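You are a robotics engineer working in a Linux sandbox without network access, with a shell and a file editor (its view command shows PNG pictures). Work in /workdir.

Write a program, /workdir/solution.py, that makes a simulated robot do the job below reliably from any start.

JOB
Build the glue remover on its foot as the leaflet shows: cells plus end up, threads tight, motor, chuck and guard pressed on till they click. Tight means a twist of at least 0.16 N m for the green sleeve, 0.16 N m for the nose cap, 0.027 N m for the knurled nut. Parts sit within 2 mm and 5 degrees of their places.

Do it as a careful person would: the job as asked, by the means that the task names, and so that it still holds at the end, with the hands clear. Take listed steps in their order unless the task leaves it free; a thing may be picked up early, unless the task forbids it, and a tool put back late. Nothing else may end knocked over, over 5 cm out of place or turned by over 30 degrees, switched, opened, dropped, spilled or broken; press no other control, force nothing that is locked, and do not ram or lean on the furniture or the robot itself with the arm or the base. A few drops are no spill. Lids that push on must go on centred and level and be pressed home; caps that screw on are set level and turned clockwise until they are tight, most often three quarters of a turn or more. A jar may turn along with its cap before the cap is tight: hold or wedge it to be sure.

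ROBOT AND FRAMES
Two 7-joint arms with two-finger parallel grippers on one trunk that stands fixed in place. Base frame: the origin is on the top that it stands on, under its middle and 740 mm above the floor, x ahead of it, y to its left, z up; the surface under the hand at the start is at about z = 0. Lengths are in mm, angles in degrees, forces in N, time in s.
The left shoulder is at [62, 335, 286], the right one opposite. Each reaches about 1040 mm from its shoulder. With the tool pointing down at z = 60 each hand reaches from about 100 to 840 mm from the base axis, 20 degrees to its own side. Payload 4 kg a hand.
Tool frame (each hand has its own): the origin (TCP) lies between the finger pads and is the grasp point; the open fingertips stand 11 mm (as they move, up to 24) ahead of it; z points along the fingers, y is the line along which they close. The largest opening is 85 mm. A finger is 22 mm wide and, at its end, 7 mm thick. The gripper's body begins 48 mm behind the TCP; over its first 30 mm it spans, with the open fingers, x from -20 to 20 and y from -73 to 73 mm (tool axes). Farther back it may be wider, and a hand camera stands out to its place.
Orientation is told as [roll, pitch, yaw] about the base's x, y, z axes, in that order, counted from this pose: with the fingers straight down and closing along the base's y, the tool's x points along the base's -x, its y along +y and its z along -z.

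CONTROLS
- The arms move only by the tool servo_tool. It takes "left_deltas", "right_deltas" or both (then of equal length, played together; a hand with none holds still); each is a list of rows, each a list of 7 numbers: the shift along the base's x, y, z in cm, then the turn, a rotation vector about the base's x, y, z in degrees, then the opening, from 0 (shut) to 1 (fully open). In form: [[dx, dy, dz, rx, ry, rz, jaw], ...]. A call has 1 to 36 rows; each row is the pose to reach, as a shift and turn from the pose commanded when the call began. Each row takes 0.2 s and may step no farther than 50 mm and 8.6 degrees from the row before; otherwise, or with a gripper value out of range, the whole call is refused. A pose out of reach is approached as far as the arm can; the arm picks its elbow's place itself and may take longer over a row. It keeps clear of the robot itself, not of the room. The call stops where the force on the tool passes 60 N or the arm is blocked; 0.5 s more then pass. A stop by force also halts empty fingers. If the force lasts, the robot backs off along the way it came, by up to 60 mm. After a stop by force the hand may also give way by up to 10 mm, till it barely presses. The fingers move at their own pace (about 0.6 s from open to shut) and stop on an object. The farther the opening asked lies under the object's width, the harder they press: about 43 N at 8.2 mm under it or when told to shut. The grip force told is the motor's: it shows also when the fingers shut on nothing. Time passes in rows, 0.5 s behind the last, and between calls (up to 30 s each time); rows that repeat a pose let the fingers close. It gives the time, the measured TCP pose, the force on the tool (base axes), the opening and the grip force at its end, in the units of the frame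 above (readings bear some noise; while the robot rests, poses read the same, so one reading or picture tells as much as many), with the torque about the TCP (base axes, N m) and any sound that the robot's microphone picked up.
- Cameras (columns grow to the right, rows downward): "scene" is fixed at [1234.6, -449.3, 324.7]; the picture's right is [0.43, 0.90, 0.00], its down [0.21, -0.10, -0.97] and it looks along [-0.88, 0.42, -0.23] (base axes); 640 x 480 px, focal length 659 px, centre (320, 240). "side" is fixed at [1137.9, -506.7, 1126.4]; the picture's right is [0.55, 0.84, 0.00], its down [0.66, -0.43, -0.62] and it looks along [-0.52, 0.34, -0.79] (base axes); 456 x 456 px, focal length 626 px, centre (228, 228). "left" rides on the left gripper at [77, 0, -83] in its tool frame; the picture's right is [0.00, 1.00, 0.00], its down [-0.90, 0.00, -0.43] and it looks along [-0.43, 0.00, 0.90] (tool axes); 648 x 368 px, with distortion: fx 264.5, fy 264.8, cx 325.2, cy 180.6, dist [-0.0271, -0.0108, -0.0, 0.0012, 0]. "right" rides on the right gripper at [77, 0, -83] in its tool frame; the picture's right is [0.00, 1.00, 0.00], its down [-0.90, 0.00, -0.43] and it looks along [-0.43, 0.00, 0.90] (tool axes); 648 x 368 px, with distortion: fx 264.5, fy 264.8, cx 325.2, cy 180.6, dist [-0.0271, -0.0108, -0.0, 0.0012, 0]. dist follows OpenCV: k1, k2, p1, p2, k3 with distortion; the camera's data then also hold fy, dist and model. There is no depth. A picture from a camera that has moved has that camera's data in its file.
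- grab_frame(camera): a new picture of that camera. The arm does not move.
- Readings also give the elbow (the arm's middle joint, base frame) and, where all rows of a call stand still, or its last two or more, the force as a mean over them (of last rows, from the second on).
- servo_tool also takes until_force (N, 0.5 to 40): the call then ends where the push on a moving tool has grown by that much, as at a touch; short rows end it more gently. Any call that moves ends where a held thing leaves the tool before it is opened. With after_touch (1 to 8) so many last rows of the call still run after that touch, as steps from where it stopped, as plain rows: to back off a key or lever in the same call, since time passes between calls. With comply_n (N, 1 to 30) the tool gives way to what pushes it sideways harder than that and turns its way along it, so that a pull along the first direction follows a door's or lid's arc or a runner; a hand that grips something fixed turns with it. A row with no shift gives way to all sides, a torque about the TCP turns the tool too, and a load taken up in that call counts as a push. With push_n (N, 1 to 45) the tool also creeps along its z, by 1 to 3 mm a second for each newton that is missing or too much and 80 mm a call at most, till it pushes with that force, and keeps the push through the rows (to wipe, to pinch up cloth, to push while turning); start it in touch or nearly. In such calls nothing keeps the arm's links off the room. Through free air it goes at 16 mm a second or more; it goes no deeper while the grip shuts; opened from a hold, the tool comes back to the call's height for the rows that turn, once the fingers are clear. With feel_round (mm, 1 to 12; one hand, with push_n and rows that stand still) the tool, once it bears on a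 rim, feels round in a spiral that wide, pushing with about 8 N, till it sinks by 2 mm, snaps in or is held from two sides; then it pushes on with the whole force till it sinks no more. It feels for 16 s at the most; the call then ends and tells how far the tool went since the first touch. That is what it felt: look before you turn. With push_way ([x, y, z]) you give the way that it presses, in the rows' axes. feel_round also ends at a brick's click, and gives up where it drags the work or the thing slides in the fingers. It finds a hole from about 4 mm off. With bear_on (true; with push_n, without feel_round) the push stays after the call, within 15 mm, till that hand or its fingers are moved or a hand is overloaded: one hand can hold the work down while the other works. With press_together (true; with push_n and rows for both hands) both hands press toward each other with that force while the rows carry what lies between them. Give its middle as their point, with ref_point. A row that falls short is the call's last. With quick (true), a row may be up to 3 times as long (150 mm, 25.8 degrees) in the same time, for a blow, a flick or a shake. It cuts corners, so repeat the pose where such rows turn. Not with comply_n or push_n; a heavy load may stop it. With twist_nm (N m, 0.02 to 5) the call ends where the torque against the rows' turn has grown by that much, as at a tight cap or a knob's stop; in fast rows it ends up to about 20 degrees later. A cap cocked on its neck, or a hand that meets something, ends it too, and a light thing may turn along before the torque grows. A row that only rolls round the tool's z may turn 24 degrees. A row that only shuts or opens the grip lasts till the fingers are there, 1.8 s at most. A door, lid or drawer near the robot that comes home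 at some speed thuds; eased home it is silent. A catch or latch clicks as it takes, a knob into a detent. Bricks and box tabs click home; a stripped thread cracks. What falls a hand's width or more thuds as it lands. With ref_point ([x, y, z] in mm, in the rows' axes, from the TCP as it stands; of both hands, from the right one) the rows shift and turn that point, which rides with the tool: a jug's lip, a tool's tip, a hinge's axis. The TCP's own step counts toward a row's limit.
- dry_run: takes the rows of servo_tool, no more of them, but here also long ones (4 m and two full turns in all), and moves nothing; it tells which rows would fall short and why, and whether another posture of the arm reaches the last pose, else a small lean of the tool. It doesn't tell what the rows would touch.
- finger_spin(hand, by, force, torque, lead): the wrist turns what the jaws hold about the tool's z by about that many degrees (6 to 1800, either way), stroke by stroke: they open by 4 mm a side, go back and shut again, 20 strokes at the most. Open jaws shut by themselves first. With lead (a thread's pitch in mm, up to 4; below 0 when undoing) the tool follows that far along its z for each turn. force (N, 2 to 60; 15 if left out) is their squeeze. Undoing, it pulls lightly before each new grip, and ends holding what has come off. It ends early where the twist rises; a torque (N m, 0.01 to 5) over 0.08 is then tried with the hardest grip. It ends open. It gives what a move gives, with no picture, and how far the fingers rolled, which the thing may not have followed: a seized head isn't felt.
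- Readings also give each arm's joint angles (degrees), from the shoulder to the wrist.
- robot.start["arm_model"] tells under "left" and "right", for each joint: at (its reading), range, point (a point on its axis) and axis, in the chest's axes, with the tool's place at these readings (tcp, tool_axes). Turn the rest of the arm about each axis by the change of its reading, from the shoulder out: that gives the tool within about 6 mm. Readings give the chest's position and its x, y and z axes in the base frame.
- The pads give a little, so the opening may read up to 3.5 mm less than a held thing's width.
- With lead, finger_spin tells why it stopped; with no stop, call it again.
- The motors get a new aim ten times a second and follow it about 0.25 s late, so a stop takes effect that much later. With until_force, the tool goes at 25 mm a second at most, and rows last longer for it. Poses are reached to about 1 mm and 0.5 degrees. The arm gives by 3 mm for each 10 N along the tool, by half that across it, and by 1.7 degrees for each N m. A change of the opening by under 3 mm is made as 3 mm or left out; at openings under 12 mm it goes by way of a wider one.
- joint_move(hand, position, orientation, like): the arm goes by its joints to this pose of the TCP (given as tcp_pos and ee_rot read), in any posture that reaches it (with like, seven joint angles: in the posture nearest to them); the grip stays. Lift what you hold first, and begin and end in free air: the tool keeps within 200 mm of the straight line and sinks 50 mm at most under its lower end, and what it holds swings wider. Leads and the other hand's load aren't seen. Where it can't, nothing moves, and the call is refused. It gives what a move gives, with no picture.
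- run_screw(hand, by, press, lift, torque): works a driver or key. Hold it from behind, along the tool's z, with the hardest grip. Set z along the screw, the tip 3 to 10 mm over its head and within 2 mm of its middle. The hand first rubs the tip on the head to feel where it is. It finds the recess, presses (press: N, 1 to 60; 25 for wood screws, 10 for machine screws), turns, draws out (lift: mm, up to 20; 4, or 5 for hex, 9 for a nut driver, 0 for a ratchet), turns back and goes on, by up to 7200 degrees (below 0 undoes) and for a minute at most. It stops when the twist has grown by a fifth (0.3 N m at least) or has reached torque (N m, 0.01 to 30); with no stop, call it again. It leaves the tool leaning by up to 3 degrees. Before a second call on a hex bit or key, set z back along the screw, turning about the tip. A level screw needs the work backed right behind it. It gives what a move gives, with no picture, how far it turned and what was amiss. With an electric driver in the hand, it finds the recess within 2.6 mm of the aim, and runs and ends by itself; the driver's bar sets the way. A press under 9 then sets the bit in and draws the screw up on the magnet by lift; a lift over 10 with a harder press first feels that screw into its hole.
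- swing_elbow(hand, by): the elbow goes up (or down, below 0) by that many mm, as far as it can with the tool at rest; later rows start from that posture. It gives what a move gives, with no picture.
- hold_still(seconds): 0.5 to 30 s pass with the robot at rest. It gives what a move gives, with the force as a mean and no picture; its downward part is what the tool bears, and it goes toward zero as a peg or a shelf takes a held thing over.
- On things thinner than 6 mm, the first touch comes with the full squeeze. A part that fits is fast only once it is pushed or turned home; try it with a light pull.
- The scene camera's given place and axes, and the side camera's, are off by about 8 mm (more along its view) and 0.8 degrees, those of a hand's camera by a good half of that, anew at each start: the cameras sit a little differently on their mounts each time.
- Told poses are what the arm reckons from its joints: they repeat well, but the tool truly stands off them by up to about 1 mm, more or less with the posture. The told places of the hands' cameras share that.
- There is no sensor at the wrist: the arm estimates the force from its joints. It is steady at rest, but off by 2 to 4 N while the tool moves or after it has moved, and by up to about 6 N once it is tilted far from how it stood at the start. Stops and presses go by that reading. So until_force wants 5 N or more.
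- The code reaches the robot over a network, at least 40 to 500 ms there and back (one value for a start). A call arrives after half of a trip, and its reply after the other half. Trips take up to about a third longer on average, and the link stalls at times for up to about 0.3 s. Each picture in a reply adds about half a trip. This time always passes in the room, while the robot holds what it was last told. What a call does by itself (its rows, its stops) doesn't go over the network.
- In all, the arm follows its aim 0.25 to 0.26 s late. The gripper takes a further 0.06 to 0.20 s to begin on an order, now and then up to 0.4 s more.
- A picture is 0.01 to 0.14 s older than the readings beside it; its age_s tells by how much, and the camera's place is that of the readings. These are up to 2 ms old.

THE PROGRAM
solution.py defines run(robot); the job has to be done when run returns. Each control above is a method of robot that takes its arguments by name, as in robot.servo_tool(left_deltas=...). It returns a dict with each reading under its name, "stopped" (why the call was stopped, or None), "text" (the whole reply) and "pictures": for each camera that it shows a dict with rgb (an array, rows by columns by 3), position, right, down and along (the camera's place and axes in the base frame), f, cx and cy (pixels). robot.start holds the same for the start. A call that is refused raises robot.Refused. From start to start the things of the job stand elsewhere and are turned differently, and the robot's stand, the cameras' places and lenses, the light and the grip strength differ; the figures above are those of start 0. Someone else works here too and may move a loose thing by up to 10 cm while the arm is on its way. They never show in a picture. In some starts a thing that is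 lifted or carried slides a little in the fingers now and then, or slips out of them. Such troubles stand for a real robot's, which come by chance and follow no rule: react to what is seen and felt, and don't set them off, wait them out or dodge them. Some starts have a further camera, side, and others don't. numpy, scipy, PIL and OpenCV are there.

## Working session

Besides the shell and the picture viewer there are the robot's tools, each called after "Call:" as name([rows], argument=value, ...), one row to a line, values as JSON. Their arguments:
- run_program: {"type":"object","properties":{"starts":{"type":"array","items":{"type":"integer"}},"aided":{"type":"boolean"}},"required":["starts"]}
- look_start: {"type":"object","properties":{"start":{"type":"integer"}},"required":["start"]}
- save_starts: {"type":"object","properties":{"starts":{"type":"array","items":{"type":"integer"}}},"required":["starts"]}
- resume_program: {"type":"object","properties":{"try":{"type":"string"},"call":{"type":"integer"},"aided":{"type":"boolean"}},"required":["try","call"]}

Start 0 reads:
clock: 0.0
left_tcp_pos: [367.3, 81.7, 350.9]
left_ee_rot: [0.0, 0.0, 0.0]
left_wrist_force: [0.0, 0.0, 0.0]
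left_wrist_torque: [0.0, 0.0, 0.0]
left_grip_width: 85.0
left_gripper_force: 0.1
left_joint angles: [25.2, 12.3, -17.3, 85.1, 3.7, 83.2, 137.4]
left_elbow: [142.0, 298.1, 697.1]
right_tcp_pos: [402.5, -222.2, 352.6]
right_ee_rot: [0.0, -0.1, 0.1]
right_wrist_force: [0.0, 0.0, 0.0]
right_wrist_torque: [0.0, 0.0, 0.0]
right_grip_width: 85.0
right_gripper_force: 0.2
right_joint angles: [-37.6, 18.6, -73.9, 89.7, 17.9, 85.1, 143.1]
right_elbow: [155.9, -416.0, 687.2]
chest position: [0.0, 0.2, 285.8]
chest axes: [[1.0, 0.0004, 0.0], [-0.0004, 1.0, 0.0], [0.0, 0.0, 1.0]]
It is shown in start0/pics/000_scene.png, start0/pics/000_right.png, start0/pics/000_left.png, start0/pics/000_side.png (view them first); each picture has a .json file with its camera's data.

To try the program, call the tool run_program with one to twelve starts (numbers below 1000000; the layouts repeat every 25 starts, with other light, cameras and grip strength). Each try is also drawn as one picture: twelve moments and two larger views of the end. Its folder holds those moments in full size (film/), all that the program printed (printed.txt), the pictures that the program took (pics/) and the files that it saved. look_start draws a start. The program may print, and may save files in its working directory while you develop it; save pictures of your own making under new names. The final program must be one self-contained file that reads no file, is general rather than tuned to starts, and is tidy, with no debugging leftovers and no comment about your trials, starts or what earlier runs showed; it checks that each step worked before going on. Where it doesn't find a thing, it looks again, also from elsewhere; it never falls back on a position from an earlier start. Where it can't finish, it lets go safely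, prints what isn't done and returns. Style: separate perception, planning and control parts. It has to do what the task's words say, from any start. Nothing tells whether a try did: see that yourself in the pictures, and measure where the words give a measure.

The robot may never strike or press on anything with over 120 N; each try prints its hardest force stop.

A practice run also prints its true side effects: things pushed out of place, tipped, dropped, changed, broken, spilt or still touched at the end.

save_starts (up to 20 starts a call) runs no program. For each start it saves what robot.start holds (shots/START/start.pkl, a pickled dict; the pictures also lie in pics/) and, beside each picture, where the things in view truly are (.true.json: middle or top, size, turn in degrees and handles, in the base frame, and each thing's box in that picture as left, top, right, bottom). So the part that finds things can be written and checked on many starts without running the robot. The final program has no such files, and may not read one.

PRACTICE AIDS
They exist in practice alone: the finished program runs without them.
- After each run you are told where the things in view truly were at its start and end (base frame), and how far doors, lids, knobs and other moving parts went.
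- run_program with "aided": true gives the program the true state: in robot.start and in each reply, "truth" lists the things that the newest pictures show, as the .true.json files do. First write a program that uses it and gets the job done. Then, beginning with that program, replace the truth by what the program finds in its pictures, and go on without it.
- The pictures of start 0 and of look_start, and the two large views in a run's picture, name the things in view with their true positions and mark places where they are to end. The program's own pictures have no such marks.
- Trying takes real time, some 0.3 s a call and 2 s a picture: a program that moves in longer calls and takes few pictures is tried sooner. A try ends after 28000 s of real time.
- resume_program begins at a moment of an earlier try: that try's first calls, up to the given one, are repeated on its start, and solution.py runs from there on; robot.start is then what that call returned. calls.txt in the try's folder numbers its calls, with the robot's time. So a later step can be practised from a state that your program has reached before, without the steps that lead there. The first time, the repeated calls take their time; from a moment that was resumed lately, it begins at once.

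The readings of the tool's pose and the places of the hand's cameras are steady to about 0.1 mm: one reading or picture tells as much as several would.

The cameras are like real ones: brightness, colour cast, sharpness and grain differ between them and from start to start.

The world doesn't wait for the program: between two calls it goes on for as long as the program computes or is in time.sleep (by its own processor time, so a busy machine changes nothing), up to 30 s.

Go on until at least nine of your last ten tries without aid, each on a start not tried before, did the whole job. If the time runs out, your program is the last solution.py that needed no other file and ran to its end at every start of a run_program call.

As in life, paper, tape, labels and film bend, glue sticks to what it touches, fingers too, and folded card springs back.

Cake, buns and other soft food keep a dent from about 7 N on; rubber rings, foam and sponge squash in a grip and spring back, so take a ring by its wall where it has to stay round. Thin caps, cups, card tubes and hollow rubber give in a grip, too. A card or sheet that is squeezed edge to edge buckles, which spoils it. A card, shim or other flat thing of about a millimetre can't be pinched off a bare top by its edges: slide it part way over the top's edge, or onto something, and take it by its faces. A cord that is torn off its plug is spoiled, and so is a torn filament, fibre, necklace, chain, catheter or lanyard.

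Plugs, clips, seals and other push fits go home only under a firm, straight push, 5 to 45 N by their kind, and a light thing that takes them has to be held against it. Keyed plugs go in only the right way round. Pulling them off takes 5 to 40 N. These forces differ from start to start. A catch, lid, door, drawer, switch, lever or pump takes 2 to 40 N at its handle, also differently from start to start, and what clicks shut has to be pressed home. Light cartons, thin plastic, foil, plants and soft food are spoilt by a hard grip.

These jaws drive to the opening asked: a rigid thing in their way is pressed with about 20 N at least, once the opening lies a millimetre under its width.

```bash
cd /workdir; ls -laR . | head -60; cat start0/pics/*.json; nproc; free -g; python3 -c "import cv2, scipy, numpy; print(cv2.__version__, scipy.__version__, numpy.__version__)"; python3 --version
```

```text
.:
total 16
drwxr-xr-x  4 agent agent 4096 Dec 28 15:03 .
drwxr-xr-x 22 root  root  4096 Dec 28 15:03 ..
drwxr-xr-x  2 agent agent 4096 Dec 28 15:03 pics
drwxr-xr-x  3 agent agent 4096 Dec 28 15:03 start0

./pics:
total 8
drwxr-xr-x 2 agent agent 4096 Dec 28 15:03 .
drwxr-xr-x 4 agent agent 4096 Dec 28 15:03 ..

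./start0:
total 12
drwxr-xr-x 3 agent agent 4096 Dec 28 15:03 .
drwxr-xr-x 4 agent agent 4096 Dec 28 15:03 ..
drwxr-xr-x 2 agent agent 4096 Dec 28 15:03 pics

./start0/pics:
total 1380
drwxr-xr-x 2 agent agent   4096 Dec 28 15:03 .
drwxr-xr-x 3 agent agent   4096 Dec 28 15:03 ..
-rw-r--r-- 1 agent agent    266 Jan  1  1970 000_left.json
-rw-r--r-- 1 agent agent 369460 Jan  1  1970 000_left.png
-rw-r--r-- 1 agent agent    268 Jan  1  1970 000_right.json
-rw-r--r-- 1 agent agent 284478 Jan  1  1970 000_right.png
-rw-r--r-- 1 agent agent    196 Jan  1  1970 000_scene.json
-rw-r--r-- 1 agent agent 435960 Jan  1  1970 000_scene.png
-rw-r--r-- 1 agent agent    197 Jan  1  1970 000_side.json
-rw-r--r-- 1 agent agent 288474 Jan  1  1970 000_side.png
{"position": [290.4, 81.1, 434.3], "right": [-0.002, 1.0, 0.0002], "down": [0.9024, 0.0017, 0.4309], "along": [0.4309, 0.001, -0.9024], "f": 264.5, "cx": 325.2, "cy": 180.6, "fy": 264.8, "dist": [-0.0271, -0.0108, -0.0, 0.0012, 0], "model": "radial", "age_s": 0.024}{"position": [324.9, -222.8, 435.7], "right": [-0.0026, 1.0, 0.0004], "down": [0.9019, 0.0021, 0.432], "along": [0.432, 0.0015, -0.9019], "f": 264.5, "cx": 325.2, "cy": 180.6, "fy": 264.8, "dist": [-0.0271, -0.0108, -0.0, 0.0012, 0], "model": "radial", "age_s": 0.045}{"position": [1234.6, -449.3, 324.7], "right": [0.4335, 0.9011, 0.0], "down": [0.2057, -0.0989, -0.9736], "along": [-0.8774, 0.4221, -0.2282], "f": 659.4, "cx": 320.0, "cy": 240.0, "age_s": 0.026}{"position": [1137.9, -506.7, 1126.4], "right": [0.5462, 0.8377, 0.0], "down": [0.6603, -0.4305, -0.6153], "along": [-0.5154, 0.3361, -0.7883], "f": 626.4, "cx": 228.0, "cy": 228.0, "age_s": 0.038}2
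               total        used        free      shared  buff/cache   available
Mem:               3           0           3           0           0           3
Swap:              0           0           0
4.12.0 1.16.1 2.3.5
Python 3.13.15
```

View /workdir/start0/pics/000_scene.png

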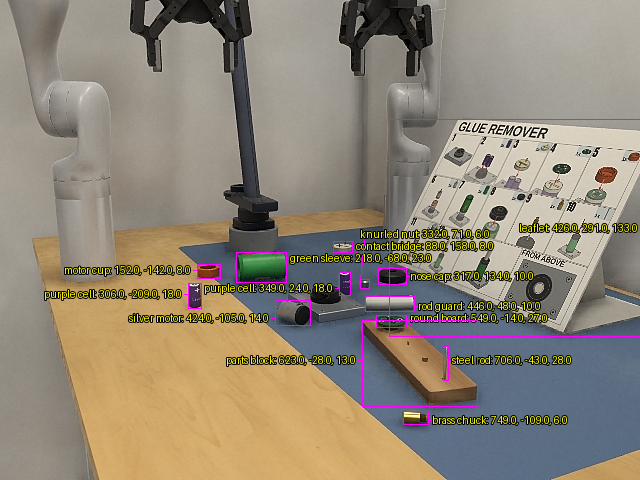

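View /workdir/start0/pics/000_right.png

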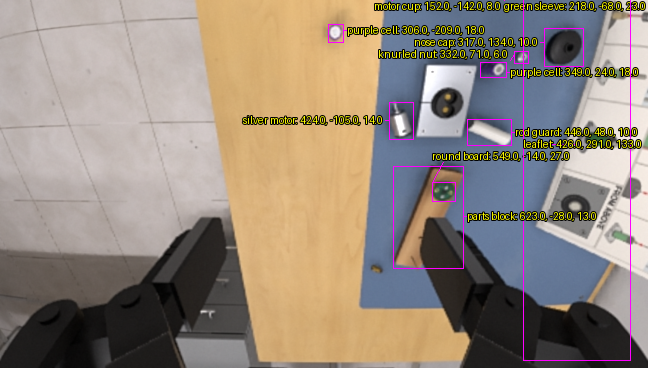

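View /workdir/start0/pics/000_left.png

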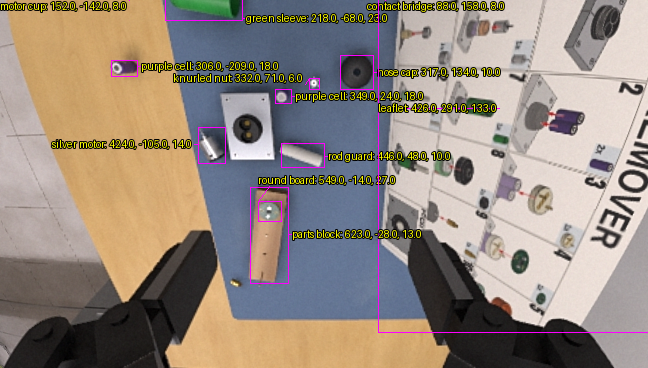

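View /workdir/start0/pics/000_side.png

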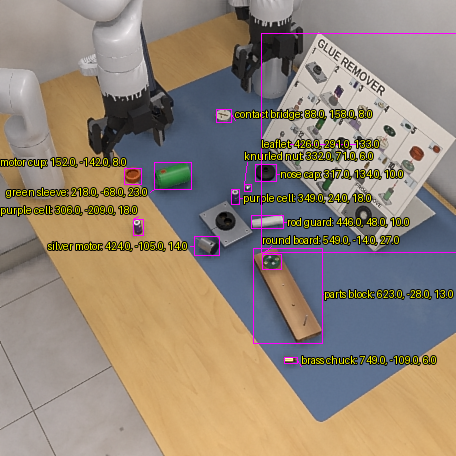

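Call:
save_starts(starts=[0,1,2,3,4,5,6,7,8,9,10,11])

```text
shots/0: start.pkl, pics/000_scene.true.json, pics/000_right.true.json, pics/000_left.true.json, pics/000_side.true.json
shots/1: start.pkl, pics/000_scene.true.json, pics/000_right.true.json, pics/000_left.true.json, pics/000_side.true.json
shots/2: start.pkl, pics/000_scene.true.json, pics/000_right.true.json, pics/000_left.true.json, pics/000_side.true.json
shots/3: start.pkl, pics/000_scene.true.json, pics/000_right.true.json, pics/000_left.true.json, pics/000_side.true.json
shots/4: start.pkl, pics/000_scene.true.json, pics/000_right.true.json, pics/000_left.true.json, pics/000_side.true.json
shots/5: start.pkl, pics/000_scene.true.json, pics/000_right.true.json, pics/000_left.true.json, pics/000_side.true.json
shots/6: start.pkl, pics/000_scene.true.json, pics/000_right.true.json, pics/000_left.true.json, pics/000_side.true.json
shots/7: start.pkl, pics/000_scene.true.json, pics/000_right.true.json, pics/000_left.true.json, pics/000_side.true.json
shots/8: start.pkl, pics/000_scene.true.json, pics/000_right.true.json, pics/000_left.true.json, pics/000_side.true.json
shots/9: start.pkl, pics/000_scene.true.json, pics/000_right.true.json, pics/000_left.true.json, pics/000_side.true.json
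shots/10: start.pkl, pics/000_scene.true.json, pics/000_right.true.json, pics/000_left.true.json, pics/000_side.true.json
shots/11: start.pkl, pics/000_scene.true.json, pics/000_right.true.json, pics/000_left.true.json, pics/000_side.true.json
```

```bash
cd /workdir; ls -R shots | head -40; cat shots/0/pics/*scene*.true.json
```

```text
shots:
0
1
10
11
2
3
4
5
6
7
8
9

shots/0:
pics
start.pkl

shots/0/pics:
000_left.json
000_left.png
000_left.true.json
000_right.json
000_right.png
000_right.true.json
000_scene.json
000_scene.png
000_scene.true.json
000_side.json
000_side.png
000_side.true.json

shots/1:
pics
start.pkl

shots/1/pics:
000_left.json
000_left.png
000_left.true.json
{"time_s": 0.0, "things": [{"name": "purple cell", "centre": [349.0, 24.0, 18.0], "size": [18.0, 18.0, 35.0], "yaw": -151.0, "tilt": 0, "foot_top_z": [0.0, 35.0], "box": [339, 272, 350, 295]}, {"name": "purple cell", "centre": [306.0, -209.0, 18.0], "size": [18.0, 18.0, 35.0], "yaw": 15.0, "tilt": 0, "foot_top_z": [0.0, 35.0], "box": [188, 283, 201, 308]}, {"name": "contact bridge", "centre": [88.0, 158.0, 8.0], "size": [40.0, 40.0, 16.0], "yaw": 36.0, "tilt": 0, "foot_top_z": [0.0, 16.0], "box": [333, 241, 352, 252]}, {"name": "round board", "centre": [549.0, -14.0, 27.0], "size": [39.0, 39.0, 4.0], "yaw": -11.0, "tilt": 0, "foot_top_z": [25.0, 29.0], "box": [376, 315, 406, 327]}, {"name": "motor cup", "centre": [152.0, -142.0, 8.0], "size": [39.0, 39.0, 15.0], "yaw": -91.0, "tilt": 0, "foot_top_z": [0.0, 15.0], "box": [197, 264, 220, 278]}, {"name": "steel rod", "centre": [706.0, -43.0, 28.0], "size": [3.0, 3.0, 50.0], "yaw": -11.0, "tilt": 2, "foot_top_z": [3.0, 53.0], "box": [443, 346, 448, 380]}, {"name": "silver motor", "centre": [424.0, -105.0, 14.0], "size": [28.0, 28.0, 57.0], "yaw":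 -158.0, "tilt": 90, "foot_top_z": [0.0, 28.0], "box": [275, 300, 310, 325]}, {"name": "green sleeve", "centre": [218.0, -68.0, 23.0], "size": [46.0, 46.0, 78.0], "yaw": -100.0, "tilt": 90, "foot_top_z": [0.0, 46.0], "box": [236, 252, 286, 282]}, {"name": "nose cap", "centre": [317.0, 134.0, 10.0], "size": [48.0, 48.0, 19.0], "yaw": -33.0, "tilt": 0, "foot_top_z": [0.0, 19.0], "box": [378, 268, 406, 284]}, {"name": "brass chuck", "centre": [749.0, -109.0, 6.0], "size": [12.0, 12.0, 24.0], "yaw": 58.0, "tilt": 90, "foot_top_z": [0.0, 12.0], "box": [403, 411, 428, 424]}, {"name": "knurled nut", "centre": [332.0, 71.0, 6.0], "size": [14.0, 14.0, 12.0], "yaw": 109.0, "tilt": 0, "foot_top_z": [0.0, 12.0], "box": [360, 279, 369, 288]}, {"name": "rod guard", "centre": [446.0, 48.0, 10.0], "size": [21.0, 20.0, 70.0], "yaw": -21.0, "tilt": 90, "foot_top_z": [0.0, 20.0], "box": [365, 296, 414, 311]}, {"name": "leaflet", "centre": [426.0, 291.0, 133.0], "size": [420.0, 193.0, 265.0], "yaw": 2.0, "tilt": 0, "foot_top_z": [0.0, 265.0], "box": [389, 119, 640, 336]}, {"name": "parts block", "centre": [623.0, -28.0, 13.0], "size": [220.0, 56.0, 25.0], "yaw": -11.0, "tilt": 0, "foot_top_z": [0.0, 25.0], "box": [362, 320, 477, 406]}]}
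```

```bash
cd /workdir; python3 -c "
import pickle,json,glob
s=pickle.load(open('shots/0/start.pkl','rb'))
for k,v in s.items():
    if k=='pictures':
        for c,p in v.items(): print(c,{a:(b if a!='rgb' else b.shape) for a,b in p.items()})
    else: print(k,':',v)
for i in range(12):
    T={}
    s=pickle.load(open(f'shots/{i}/start.pkl','rb'))
    print('==',i,s['left_tcp_pos'],s['right_tcp_pos'],list(s['pictures']),s['pictures']['scene']['position'], s.get('chest position'))
    for f in glob.glob(f'shots/{i}/pics/*.true.json'):
        for t in json.load(open(f))['things']:
            T[(t['name'],tuple(t['centre']))]=t
    for k in sorted(T):
        t=T[k];print('   ',{a:b for a,b in t.items() if a not in('box',)}.values())
" | sed 's/dict_values//'
```

```text
stopped : None
text : clock: 0.0
left_tcp_pos: [367.3, 81.7, 350.9]
left_ee_rot: [0.0, 0.0, 0.0]
left_wrist_force: [0.0, 0.0, 0.0]
left_wrist_torque: [0.0, 0.0, 0.0]
left_grip_width: 85.0
left_gripper_force: 0.1
left_joint angles: [25.2, 12.3, -17.3, 85.1, 3.7, 83.2, 137.4]
left_elbow: [142.0, 298.1, 697.1]
right_tcp_pos: [402.5, -222.2, 352.6]
right_ee_rot: [0.0, -0.1, 0.1]
right_wrist_force: [0.0, 0.0, 0.0]
right_wrist_torque: [0.0, 0.0, 0.0]
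right_grip_width: 85.0
right_gripper_force: 0.2
right_joint angles: [-37.6, 18.6, -73.9, 89.7, 17.9, 85.1, 143.1]
right_elbow: [155.9, -416.0, 687.2]
chest position: [0.0, 0.2, 285.8]
chest axes: [[1.0, 0.0004, 0.0], [-0.0004, 1.0, 0.0], [0.0, 0.0, 1.0]]
clock : 0.0
left_tcp_pos : [367.3, 81.7, 350.9]
left_ee_rot : [0.0, 0.0, 0.0]
left_wrist_force : [0.0, 0.0, 0.0]
left_wrist_torque : [0.0, 0.0, 0.0]
left_grip_width : 85.0
left_gripper_force : 0.1
left_joint angles : [25.2, 12.3, -17.3, 85.1, 3.7, 83.2, 137.4]
left_elbow : [142.0, 298.1, 697.1]
right_tcp_pos : [402.5, -222.2, 352.6]
right_ee_rot : [0.0, -0.1, 0.1]
right_wrist_force : [0.0, 0.0, 0.0]
right_wrist_torque : [0.0, 0.0, 0.0]
right_grip_width : 85.0
right_gripper_force : 0.2
right_joint angles : [-37.6, 18.6, -73.9, 89.7, 17.9, 85.1, 143.1]
right_elbow : [155.9, -416.0, 687.2]
chest position : [0.0, 0.2, 285.8]
chest axes : [[1.0, 0.0004, 0.0], [-0.0004, 1.0, 0.0], [0.0, 0.0, 1.0]]
scene {'position': array([1234.6, -449.3,  324.7]), 'right': array([0.4335, 0.9011, 0.    ]), 'down': array([ 0.2057, -0.0989, -0.9736]), 'along': array([-0.8774,  0.4221, -0.2282]), 'f': 659.4, 'cx': 320.0, 'cy': 240.0, 'age_s': 0.026, 'rgb': (480, 640, 3)}
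right {'position': array([ 324.9, -222.8,  435.7]), 'right': array([-2.6e-03,  1.0e+00,  4.0e-04]), 'down': array([0.9019, 0.0021, 0.432 ]), 'along': array([ 0.432 ,  0.0015, -0.9019]), 'f': 264.5, 'cx': 325.2, 'cy': 180.6, 'fy': 264.8, 'dist': array([-0.0271, -0.0108, -0.    ,  0.0012,  0.    ]), 'model': 'radial', 'age_s': 0.045, 'rgb': (368, 648, 3)}
left {'position': array([290.4,  81.1, 434.3]), 'right': array([-2.e-03,  1.e+00,  2.e-04]), 'down': array([0.9024, 0.0017, 0.4309]), 'along': array([ 0.4309,  0.001 , -0.9024]), 'f': 264.5, 'cx': 325.2, 'cy': 180.6, 'fy': 264.8, 'dist': array([-0.0271, -0.0108, -0.    ,  0.0012,  0.    ]), 'model': 'radial', 'age_s': 0.024, 'rgb': (368, 648, 3)}
side {'position': array([1137.9, -506.7, 1126.4]), 'right': array([0.5462, 0.8377, 0.    ]), 'down': array([ 0.6603, -0.4305, -0.6153]), 'along': array([-0.5154,  0.3361, -0.7883]), 'f': 626.4, 'cx': 228.0, 'cy': 228.0, 'age_s': 0.038, 'rgb': (456, 456, 3)}
arm_model : {'left': {'at': [25.24, 12.32, -17.27, 85.07, 3.66, 83.15, 137.4], 'range': [[-175.0, 175.0], [-126.0, 126.0], [-175.0, 175.0], [2.0, 145.0], [-175.0, 175.0], [-117.0, 117.0], [-175.0, 175.0]], 'point': [[60.0, 330.0, -128.3], [62.3, 334.9, 0.0], [105.6, 321.5, 205.6], [141.9, 297.6, 411.5], [290.1, 152.9, 387.1], [367.4, 81.6, 374.5], [367.3, 81.5, 207.0]], 'axis': [[0.0, 0.0, -1.0], [0.4265, 0.9045, 0.0], [0.193, -0.091, 0.977], [0.6696, 0.74, -0.0633], [0.7311, -0.6718, -0.119], [0.6766, 0.7364, 0.0001], [0.0002, 0.0, -1.0]], 'slides': [False, False, False, False, False, False, False], 'tcp': [367.3, 81.5, 65.0], 'tool_axes': [[-1.0, -0.0005, -0.0002], [-0.0005, 1.0, 0.0], [0.0002, 0.0, -1.0]]}, 'right': {'at': [-37.57, 18.58, -73.86, 89.71, 17.91, 85.13, 143.07], 'range': [[-175.0, 175.0], [-126.0, 126.0], [-175.0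, 175.0], [2.0, 145.0], [-175.0, 175.0], [-117.0, 117.0], [-175.0, 175.0]], 'point': [[60.0, -330.0, -128.3], [56.7, -334.3, 0.0], [106.0, -380.2, 199.5], [155.6, -416.1, 400.8], [317.9, -286.1, 385.3], [402.1, -222.5, 376.4], [402.2, -222.3, 209.0]], 'axis': [[0.0, 0.0, 1.0], [0.6097, 0.7926, 0.0], [-0.2525, 0.1942, -0.9479], [-0.5522, 0.7755, 0.306], [-0.7958, -0.5997, 0.0838], [-0.6019, 0.7986, -0.0005], [-0.0012, -0.0003, 1.0]], 'slides': [False, False, False, False, False, False, False], 'tcp': [402.4, -222.3, 66.9], 'tool_axes': [[-1.0, -0.0013, -0.0012], [-0.0013, 1.0, 0.0003], [0.0012, 0.0003, -1.0]]}}
== 0 [367.3, 81.7, 350.9] [402.5, -222.2, 352.6] ['scene', 'right', 'left', 'side'] [1234.6 -449.3  324.7] [0.0, 0.2, 285.8]
    (['brass chuck', [749.0, -109.0, 6.0], [12.0, 12.0, 24.0], 58.0, 90, [0.0, 12.0]])
    (['contact bridge', [88.0, 158.0, 8.0], [40.0, 40.0, 16.0], 36.0, 0, [0.0, 16.0]])
    (['green sleeve', [218.0, -68.0, 23.0], [46.0, 46.0, 78.0], -100.0, 90, [0.0, 46.0]])
    (['knurled nut', [332.0, 71.0, 6.0], [14.0, 14.0, 12.0], 109.0, 0, [0.0, 12.0]])
    (['leaflet', [426.0, 291.0, 133.0], [420.0, 193.0, 265.0], 2.0, 0, [0.0, 265.0]])
    (['motor cup', [152.0, -142.0, 8.0], [39.0, 39.0, 15.0], -91.0, 0, [0.0, 15.0]])
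    (['nose cap', [317.0, 134.0, 10.0], [48.0, 48.0, 19.0], -33.0, 0, [0.0, 19.0]])
    (['parts block', [623.0, -28.0, 13.0], [220.0, 56.0, 25.0], -11.0, 0, [0.0, 25.0]])
    (['purple cell', [306.0, -209.0, 18.0], [18.0, 18.0, 35.0], 15.0, 0, [0.0, 35.0]])
    (['purple cell', [349.0, 24.0, 18.0], [18.0, 18.0, 35.0], -151.0, 0, [0.0, 35.0]])
    (['rod guard', [446.0, 48.0, 10.0], [21.0, 20.0, 70.0], -21.0, 90, [0.0, 20.0]])
    (['round board', [549.0, -14.0, 27.0], [39.0, 39.0, 4.0], -11.0, 0, [25.0, 29.0]])
    (['silver motor', [424.0, -105.0, 14.0], [28.0, 28.0, 57.0], -158.0, 90, [0.0, 28.0]])
    (['steel rod', [706.0, -43.0, 28.0], [3.0, 3.0, 50.0], -11.0, 2, [3.0, 53.0]])
== 1 [432.2, 157.6, 319.0] [469.5, -273.9, 339.9] ['scene', 'right', 'left', 'side'] [1129.1 -534.8  538.2] [0.1, -0.1, 285.8]
    (['brass chuck', [731.0, -122.0, 6.0], [12.0, 12.0, 24.0], 68.0, 90, [0.0, 12.0]])
    (['contact bridge', [271.0, 97.0, 8.0], [40.0, 40.0, 16.0], 97.0, 0, [0.0, 16.0]])
    (['green sleeve', [515.0, -157.0, 23.0], [46.0, 46.0, 78.0], 111.0, 90, [0.0, 46.0]])
    (['knurled nut', [620.0, -127.0, 6.0], [14.0, 14.0, 12.0], -35.0, 0, [0.0, 12.0]])
    (['leaflet', [603.0, 275.0, 133.0], [420.0, 193.0, 265.0], 6.0, 0, [0.0, 265.0]])
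    (['motor cup', [164.0, -41.0, 8.0], [39.0, 39.0, 15.0], 1.0, 0, [0.0, 15.0]])
    (['nose cap', [629.0, 101.0, 10.0], [48.0, 48.0, 19.0], -157.0, 0, [0.0, 19.0]])
    (['parts block', [693.0, -30.0, 13.0], [220.0, 56.0, 25.0], -4.0, 0, [0.0, 25.0]])
    (['purple cell', [272.0, -119.0, 18.0], [18.0, 18.0, 35.0], 180.0, 0, [0.0, 35.0]])
    (['purple cell', [383.0, 14.0, 18.0], [18.0, 18.0, 35.0], 110.0, 0, [0.0, 35.0]])
    (['rod guard', [682.0, -148.0, 10.0], [21.0, 20.0, 70.0], 167.0, 90, [0.0, 20.0]])
    (['round board', [618.0, -25.0, 27.0], [39.0, 39.0, 4.0], -4.0, 0, [25.0, 29.0]])
    (['silver motor', [311.0, -15.0, 14.0], [28.0, 28.0, 57.0], 174.0, 90, [0.0, 28.0]])
    (['steel rod', [778.0, -34.0, 28.0], [3.0, 3.0, 50.0], -4.0, 2, [3.0, 53.0]])
== 2 [436.2, 145.1, 286.1] [451.6, -301.3, 336.1] ['scene', 'right', 'left', 'side'] [1299.4 -279.6  505.5] [-0.0, 0.1, 285.8]
    (['brass chuck', [540.0, -165.0, 6.0], [12.0, 12.0, 24.0], -144.0, 90, [0.0, 12.0]])
    (['contact bridge', [468.0, 75.0, 8.0], [40.0, 40.0, 16.0], 134.0, 0, [0.0, 16.0]])
    (['green sleeve', [337.0, -33.0, 23.0], [46.0, 46.0, 78.0], -11.0, 90, [0.0, 46.0]])
    (['knurled nut', [798.0, -147.0, 6.0], [14.0, 14.0, 12.0], 139.0, 0, [0.0, 12.0]])
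    (['leaflet', [604.0, 247.0, 133.0], [420.0, 193.0, 265.0], 1.0, 0, [0.0, 265.0]])
    (['motor cup', [175.0, 101.0, 8.0], [39.0, 39.0, 15.0], 144.0, 0, [0.0, 15.0]])
    (['nose cap', [587.0, -256.0, 10.0], [48.0, 48.0, 19.0], -84.0, 0, [0.0, 19.0]])
    (['parts block', [719.0, -29.0, 13.0], [220.0, 56.0, 25.0], -5.0, 0, [0.0, 25.0]])
    (['purple cell', [165.0, -38.0, 18.0], [18.0, 18.0, 35.0], -143.0, 0, [0.0, 35.0]])
    (['purple cell', [402.0, -129.0, 18.0], [18.0, 18.0, 35.0], 99.0, 0, [0.0, 35.0]])
    (['rod guard', [551.0, 17.0, 10.0], [21.0, 20.0, 70.0], 82.0, 90, [0.0, 20.0]])
    (['round board', [644.0, -23.0, 27.0], [39.0, 39.0, 4.0], -5.0, 0, [25.0, 29.0]])
    (['silver motor', [591.0, 95.0, 14.0], [28.0, 28.0, 57.0], -25.0, 90, [0.0, 28.0]])
    (['steel rod', [803.0, -36.0, 28.0], [3.0, 3.0, 50.0], -5.0, 2, [3.0, 53.0]])
== 3 [425.1, 175.7, 327.8] [402.1, -223.1, 291.3] ['scene', 'right', 'left', 'side'] [-193.7  305.7  418.9] [-0.1, 0.1, 285.9]
    (['brass chuck', [334.0, 23.0, 6.0], [12.0, 12.0, 24.0], 160.0, 90, [0.0, 12.0]])
    (['contact bridge', [772.0, -176.0, 8.0], [40.0, 40.0, 16.0], -32.0, 0, [0.0, 16.0]])
    (['green sleeve', [709.0, 291.0, 23.0], [46.0, 46.0, 78.0], -121.0, 90, [0.0, 46.0]])
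    (['knurled nut', [423.0, 68.0, 22.0], [14.0, 14.0, 12.0], -169.0, 0, [16.0, 28.0]])
    (['leaflet', [483.0, -269.0, 133.0], [420.0, 193.0, 265.0], 174.0, 0, [0.0, 265.0]])
    (['motor cup', [788.0, -23.0, 8.0], [39.0, 39.0, 15.0], 80.0, 0, [0.0, 15.0]])
    (['nose cap', [705.0, 111.0, 10.0], [48.0, 48.0, 19.0], 105.0, 0, [0.0, 19.0]])
    (['parts block', [431.0, 92.0, 13.0], [220.0, 56.0, 25.0], 180.0, 0, [0.0, 25.0]])
    (['purple cell', [660.0, -120.0, 18.0], [18.0, 18.0, 35.0], 106.0, 0, [0.0, 35.0]])
    (['purple cell', [704.0, -54.0, 18.0], [18.0, 18.0, 35.0], -143.0, 0, [0.0, 35.0]])
    (['rod guard', [508.0, 9.0, 10.0], [21.0, 20.0, 70.0], -73.0, 90, [0.0, 20.0]])
    (['round board', [506.0, 92.0, 27.0], [39.0, 39.0, 4.0], 180.0, 0, [25.0, 29.0]])
    (['silver motor', [600.0, -68.0, 14.0], [28.0, 28.0, 57.0], -144.0, 90, [0.0, 28.0]])
    (['steel rod', [346.0, 92.0, 28.0], [3.0, 3.0, 50.0], 180.0, 0, [3.0, 53.0]])
== 4 [433.8, 154.4, 259.7] [468.2, -276.0, 293.5] ['scene', 'right', 'left', 'side'] [1123.  -644.6  371.3] [0.1, 0.0, 285.9]
    (['brass chuck', [569.0, -27.0, 6.0], [12.0, 12.0, 24.0], 6.0, 90, [-2.0, 13.0]])
    (['contact bridge', [514.0, 45.0, 8.0], [40.0, 40.0, 16.0], 102.0, 0, [0.0, 16.0]])
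    (['green sleeve', [242.0, 27.0, 23.0], [46.0, 46.0, 78.0], -69.0, 90, [0.0, 46.0]])
    (['knurled nut', [741.0, -9.0, 6.0], [14.0, 14.0, 12.0], -138.0, 0, [0.0, 12.0]])
    (['leaflet', [510.0, 265.0, 133.0], [420.0, 193.0, 265.0], 6.0, 0, [0.0, 265.0]])
    (['motor cup', [423.0, 80.0, 8.0], [39.0, 39.0, 15.0], -99.0, 0, [0.0, 15.0]])
    (['nose cap', [364.0, -136.0, 10.0], [48.0, 48.0, 19.0], -105.0, 0, [0.0, 19.0]])
    (['parts block', [586.0, -155.0, 13.0], [220.0, 56.0, 25.0], 17.0, 0, [0.0, 25.0]])
    (['purple cell', [341.0, 93.0, 18.0], [18.0, 18.0, 35.0], -68.0, 0, [0.0, 35.0]])
    (['purple cell', [372.0, -203.0, 18.0], [18.0, 18.0, 35.0], 77.0, 0, [0.0, 35.0]])
    (['rod guard', [792.0, -9.0, 10.0], [21.0, 20.0, 70.0], -23.0, 90, [0.0, 20.0]])
    (['round board', [514.0, -177.0, 27.0], [39.0, 39.0, 4.0], 17.0, 0, [25.0, 29.0]])
    (['silver motor', [371.0, -38.0, 14.0], [28.0, 28.0, 57.0], -48.0, 90, [0.0, 28.0]])
    (['steel rod', [667.0, -129.0, 28.0], [3.0, 3.0, 50.0], 17.0, 2, [3.0, 53.0]])
== 5 [421.8, 182.4, 330.3] [483.2, -248.1, 325.6] ['scene', 'right', 'left', 'side'] [1273.4 -442.1  385.9] [0.1, 0.0, 285.8]
    (['brass chuck', [533.0, 79.0, 6.0], [12.0, 12.0, 24.0], -11.0, 90, [0.0, 12.0]])
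    (['contact bridge', [401.0, -84.0, 8.0], [40.0, 40.0, 16.0], 103.0, 0, [0.0, 16.0]])
    (['green sleeve', [274.0, 85.0, 23.0], [46.0, 46.0, 78.0], -174.0, 90, [0.0, 46.0]])
    (['knurled nut', [683.0, 82.0, 6.0], [14.0, 14.0, 12.0], 61.0, 0, [0.0, 12.0]])
    (['leaflet', [421.0, 254.0, 133.0], [420.0, 193.0, 265.0], -3.0, 0, [0.0, 265.0]])
    (['motor cup', [662.0, 100.0, 8.0], [39.0, 39.0, 15.0], -9.0, 0, [0.0, 15.0]])
    (['nose cap', [721.0, -183.0, 10.0], [48.0, 48.0, 19.0], 21.0, 0, [0.0, 19.0]])
    (['purple cell', [253.0, -35.0, 18.0], [18.0, 18.0, 35.0], -62.0, 0, [0.0, 35.0]])
    (['purple cell', [597.0, -86.0, 18.0], [18.0, 18.0, 35.0], 113.0, 0, [0.0, 35.0]])
    (['rod guard', [821.0, -182.0, 10.0], [21.0, 20.0, 70.0], 102.0, 90, [0.0, 20.0]])
    (['round board', [646.0, 16.0, 27.0], [39.0, 39.0, 4.0], -5.0, 0, [25.0, 29.0]])
    (['silver motor', [485.0, -97.0, 14.0], [28.0, 28.0, 57.0], 20.0, 90, [0.0, 28.0]])
    (['steel rod', [805.0, 3.0, 28.0], [3.0, 3.0, 50.0], -5.0, 2, [3.0, 53.0]])
== 6 [436.6, 144.8, 280.2] [469.9, -273.0, 287.2] ['scene', 'right', 'left', 'side'] [1208.1 -518.3  394.8] [-0.1, 0.0, 285.7]
    (['brass chuck', [751.0, -84.0, 6.0], [12.0, 12.0, 24.0], 15.0, 90, [0.0, 12.0]])
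    (['contact bridge', [448.0, 133.0, 8.0], [40.0, 40.0, 16.0], -47.0, 0, [0.0, 16.0]])
    (['green sleeve', [231.0, -253.0, 23.0], [46.0, 46.0, 78.0], -176.0, 90, [0.0, 46.0]])
    (['knurled nut', [496.0, -184.0, 6.0], [14.0, 14.0, 12.0], 168.0, 0, [0.0, 12.0]])
    (['leaflet', [590.0, 315.0, 133.0], [420.0, 193.0, 265.0], 3.0, 0, [0.0, 265.0]])
    (['motor cup', [459.0, -156.0, 8.0], [39.0, 39.0, 15.0], -58.0, 0, [0.0, 15.0]])
    (['nose cap', [555.0, 30.0, 10.0], [48.0, 48.0, 19.0], 91.0, 0, [0.0, 19.0]])
    (['parts block', [702.0, -107.0, 13.0], [220.0, 56.0, 25.0], -27.0, 0, [0.0, 25.0]])
    (['purple cell', [230.0, -132.0, 18.0], [18.0, 18.0, 35.0], -7.0, 0, [0.0, 35.0]])
    (['purple cell', [389.0, -147.0, 18.0], [18.0, 18.0, 35.0], 77.0, 0, [0.0, 35.0]])
    (['rod guard', [480.0, 39.0, 10.0], [21.0, 20.0, 70.0], -150.0, 90, [0.0, 20.0]])
    (['round board', [635.0, -73.0, 27.0], [39.0, 39.0, 4.0], -27.0, 0, [25.0, 29.0]])
    (['silver motor', [290.0, -73.0, 14.0], [28.0, 28.0, 57.0], 48.0, 90, [0.0, 28.0]])
    (['steel rod', [778.0, -145.0, 28.0], [3.0, 3.0, 50.0], -27.0, 2, [3.0, 53.0]])
== 7 [447.7, 104.3, 278.9] [483.3, -248.1, 318.6] ['scene', 'right', 'left', 'side'] [  88.8 -793.9  372.3] [-0.0, 0.0, 285.7]
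    (['brass chuck', [190.0, -232.0, 6.0], [12.0, 12.0, 24.0], 77.0, 90, [0.0, 12.0]])
    (['contact bridge', [257.0, 26.0, 8.0], [40.0, 40.0, 16.0], 144.0, 0, [0.0, 16.0]])
    (['green sleeve', [258.0, 235.0, 23.0], [46.0, 46.0, 78.0], -83.0, 90, [0.0, 46.0]])
    (['knurled nut', [381.0, -252.0, 6.0], [14.0, 14.0, 12.0], -179.0, 0, [0.0, 12.0]])
    (['leaflet', [620.0, 147.0, 133.0], [420.0, 193.0, 265.0], -85.0, 0, [0.0, 265.0]])
    (['motor cup', [394.0, 338.0, 8.0], [39.0, 39.0, 15.0], 23.0, 0, [0.0, 15.0]])
    (['nose cap', [304.0, -279.0, 10.0], [48.0, 48.0, 19.0], -175.0, 0, [0.0, 19.0]])
    (['parts block', [224.0, -132.0, 13.0], [220.0, 56.0, 25.0], -87.0, 0, [0.0, 25.0]])
    (['purple cell', [410.0, -62.0, 18.0], [18.0, 18.0, 35.0], 116.0, 0, [0.0, 35.0]])
    (['purple cell', [456.0, 177.0, 18.0], [18.0, 18.0, 35.0], 45.0, 0, [0.0, 35.0]])
    (['rod guard', [365.0, 43.0, 10.0], [21.0, 20.0, 70.0], -177.0, 90, [0.0, 20.0]])
    (['round board', [221.0, -57.0, 27.0], [39.0, 39.0, 4.0], -87.0, 0, [25.0, 29.0]])
    (['silver motor', [321.0, 153.0, 14.0], [28.0, 28.0, 57.0], -14.0, 90, [0.0, 28.0]])
    (['steel rod', [229.0, -216.0, 28.0], [3.0, 3.0, 50.0], -87.0, 2, [3.0, 53.0]])
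== 8 [433.5, 154.1, 304.4] [492.0, -231.2, 308.9] ['scene', 'right', 'left', 'side'] [1136.8 -644.6  348.4] [-0.1, -0.1, 286.0]
    (['brass chuck', [589.0, -37.0, 6.0], [12.0, 12.0, 24.0], -92.0, 90, [-2.0, 13.0]])
    (['contact bridge', [301.0, -242.0, 8.0], [40.0, 40.0, 16.0], -172.0, 0, [0.0, 16.0]])
    (['green sleeve', [159.0, -41.0, 23.0], [46.0, 46.0, 78.0], -73.0, 90, [0.0, 46.0]])
    (['knurled nut', [455.0, 51.0, 6.0], [14.0, 14.0, 12.0], -134.0, 0, [0.0, 12.0]])
    (['leaflet', [467.0, 310.0, 133.0], [420.0, 193.0, 265.0], -4.0, 0, [0.0, 265.0]])
    (['motor cup', [158.0, 169.0, 8.0], [39.0, 39.0, 15.0], -93.0, 0, [0.0, 15.0]])
    (['nose cap', [481.0, 120.0, 10.0], [48.0, 48.0, 19.0], -136.0, 0, [0.0, 19.0]])
    (['parts block', [653.0, -185.0, 13.0], [220.0, 56.0, 25.0], 11.0, 0, [0.0, 25.0]])
    (['purple cell', [457.0, -257.0, 18.0], [18.0, 18.0, 35.0], -24.0, 0, [0.0, 35.0]])
    (['purple cell', [546.0, 48.0, 18.0], [18.0, 18.0, 35.0], 25.0, 0, [0.0, 35.0]])
    (['rod guard', [447.0, -108.0, 10.0], [21.0, 20.0, 70.0], -46.0, 90, [0.0, 20.0]])
    (['round board', [580.0, -200.0, 27.0], [39.0, 39.0, 4.0], 11.0, 0, [25.0, 29.0]])
    (['silver motor', [611.0, 85.0, 14.0], [28.0, 28.0, 57.0], 129.0, 90, [0.0, 28.0]])
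    (['steel rod', [737.0, -168.0, 28.0], [3.0, 3.0, 50.0], 11.0, 2, [3.0, 53.0]])
== 9 [408.1, 211.4, 349.1] [430.7, -161.1, 264.8] ['scene', 'right', 'left', 'side'] [-193.8  321.3  501.3] [-0.1, 0.2, 285.8]
    (['brass chuck', [653.0, 82.0, 6.0], [12.0, 12.0, 24.0], 74.0, 90, [0.0, 12.0]])
    (['contact bridge', [642.0, -148.0, 8.0], [40.0, 40.0, 16.0], -34.0, 0, [0.0, 16.0]])
    (['green sleeve', [682.0, 176.0, 23.0], [46.0, 46.0, 78.0], -67.0, 90, [0.0, 46.0]])
    (['knurled nut', [555.0, -65.0, 6.0], [14.0, 14.0, 12.0], -1.0, 0, [0.0, 12.0]])
    (['leaflet', [654.0, -319.0, 133.0], [420.0, 193.0, 265.0], 176.0, 0, [0.0, 265.0]])
    (['motor cup', [788.0, 62.0, 8.0], [39.0, 39.0, 15.0], 46.0, 0, [0.0, 15.0]])
    (['nose cap', [491.0, 275.0, 10.0], [48.0, 48.0, 19.0], -39.0, 0, [0.0, 19.0]])
    (['parts block', [363.0, 50.0, 13.0], [220.0, 56.0, 25.0], 170.0, 0, [0.0, 25.0]])
    (['purple cell', [661.0, -37.0, 18.0], [18.0, 18.0, 35.0], 170.0, 0, [0.0, 35.0]])
    (['purple cell', [781.0, 226.0, 18.0], [18.0, 18.0, 35.0], -28.0, 0, [0.0, 35.0]])
    (['rod guard', [539.0, -21.0, 10.0], [21.0, 20.0, 70.0], -85.0, 90, [0.0, 20.0]])
    (['round board', [437.0, 36.0, 27.0], [39.0, 39.0, 4.0], 170.0, 0, [25.0, 29.0]])
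    (['silver motor', [768.0, -114.0, 14.0], [28.0, 28.0, 57.0], 84.0, 90, [0.0, 28.0]])
    (['steel rod', [280.0, 64.0, 28.0], [3.0, 3.0, 50.0], 170.0, 2, [3.0, 53.0]])
== 10 [441.4, 128.9, 301.5] [466.8, -278.6, 317.0] ['scene', 'right', 'left', 'side'] [1086.1 -697.8  346.9] [0.0, -0.2, 285.8]
    (['brass chuck', [773.0, -12.0, 6.0], [12.0, 12.0, 24.0], -83.0, 90, [0.0, 12.0]])
    (['contact bridge', [181.0, -6.0, 8.0], [40.0, 40.0, 16.0], 38.0, 0, [0.0, 16.0]])
    (['green sleeve', [424.0, 103.0, 23.0], [46.0, 46.0, 78.0], -67.0, 90, [-6.0, 53.0]])
    (['knurled nut', [500.0, -148.0, 6.0], [14.0, 14.0, 12.0], -47.0, 0, [0.0, 12.0]])
    (['leaflet', [547.0, 292.0, 133.0], [420.0, 193.0, 265.0], 0.0, 0, [0.0, 265.0]])
    (['motor cup', [361.0, 16.0, 8.0], [39.0, 39.0, 15.0], -105.0, 0, [0.0, 15.0]])
    (['nose cap', [668.0, 42.0, 10.0], [48.0, 48.0, 19.0], 88.0, 0, [0.0, 19.0]])
    (['parts block', [685.0, -75.0, 13.0], [220.0, 56.0, 25.0], 0.0, 0, [0.0, 25.0]])
    (['purple cell', [270.0, 14.0, 18.0], [18.0, 18.0, 35.0], -51.0, 0, [0.0, 35.0]])
    (['purple cell', [338.0, -199.0, 18.0], [18.0, 18.0, 35.0], -133.0, 0, [0.0, 35.0]])
    (['rod guard', [614.0, -208.0, 10.0], [21.0, 20.0, 70.0], -151.0, 90, [0.0, 20.0]])
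    (['round board', [610.0, -75.0, 27.0], [39.0, 39.0, 4.0], 0.0, 0, [25.0, 29.0]])
    (['silver motor', [589.0, 50.0, 14.0], [28.0, 28.0, 57.0], 106.0, 90, [0.0, 28.0]])
    (['steel rod', [770.0, -74.0, 28.0], [3.0, 3.0, 50.0], 0.0, 2, [3.0, 53.0]])
== 11 [443.0, 122.5, 320.4] [445.4, -310.9, 292.5] ['scene', 'right', 'left', 'side'] [ 103.2 -718.8  458.9] [-0.0, 0.0, 285.9]
    (['brass chuck', [751.0, -34.0, 6.0], [12.0, 12.0, 24.0], -48.0, 90, [0.0, 12.0]])
    (['contact bridge', [454.0, -132.0, 8.0], [40.0, 40.0, 16.0], 110.0, 0, [0.0, 16.0]])
    (['green sleeve', [314.0, -209.0, 23.0], [46.0, 46.0, 78.0], -4.0, 90, [0.0, 46.0]])
    (['knurled nut', [360.0, 35.0, 6.0], [14.0, 14.0, 12.0], 11.0, 0, [0.0, 12.0]])
    (['leaflet', [415.0, 225.0, 133.0], [420.0, 193.0, 265.0], 19.0, 0, [0.0, 265.0]])
    (['motor cup', [228.0, -2.0, 8.0], [39.0, 39.0, 15.0], -6.0, 0, [0.0, 15.0]])
    (['nose cap', [507.0, -242.0, 10.0], [48.0, 48.0, 19.0], 21.0, 0, [0.0, 19.0]])
    (['parts block', [581.0, -45.0, 13.0], [220.0, 56.0, 25.0], 1.0, 0, [0.0, 25.0]])
    (['purple cell', [219.0, -190.0, 18.0], [18.0, 18.0, 35.0], -114.0, 0, [0.0, 35.0]])
    (['purple cell', [320.0, -50.0, 18.0], [18.0, 18.0, 35.0], -79.0, 0, [0.0, 35.0]])
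    (['rod guard', [742.0, -101.0, 10.0], [21.0, 20.0, 70.0], -176.0, 90, [0.0, 20.0]])
    (['round board', [506.0, -47.0, 27.0], [39.0, 39.0, 4.0], 1.0, 0, [25.0, 29.0]])
    (['silver motor', [359.0, -92.0, 14.0], [28.0, 28.0, 57.0], 1.0, 90, [0.0, 28.0]])
    (['steel rod', [666.0, -42.0, 28.0], [3.0, 3.0, 50.0], 1.0, 2, [3.0, 53.0]])
```

```bash
cd /workdir; mkdir -p v; python3 -c "
from PIL import Image
im=Image.open('shots/0/pics/000_scene.png').crop((380,110,640,345)).resize((1300,1175),Image.LANCZOS);im.save('v/a.png')
W=Image.new('RGB',(640*3,480*3))
for k,i in enumerate([1,2,3,4,5,7,8,9,11]):
    W.paste(Image.open(f'shots/{i}/pics/000_scene.png'),(640*(k%3),480*(k//3)))
W.save('v/b.png')
"
```

```text
(no output)
```

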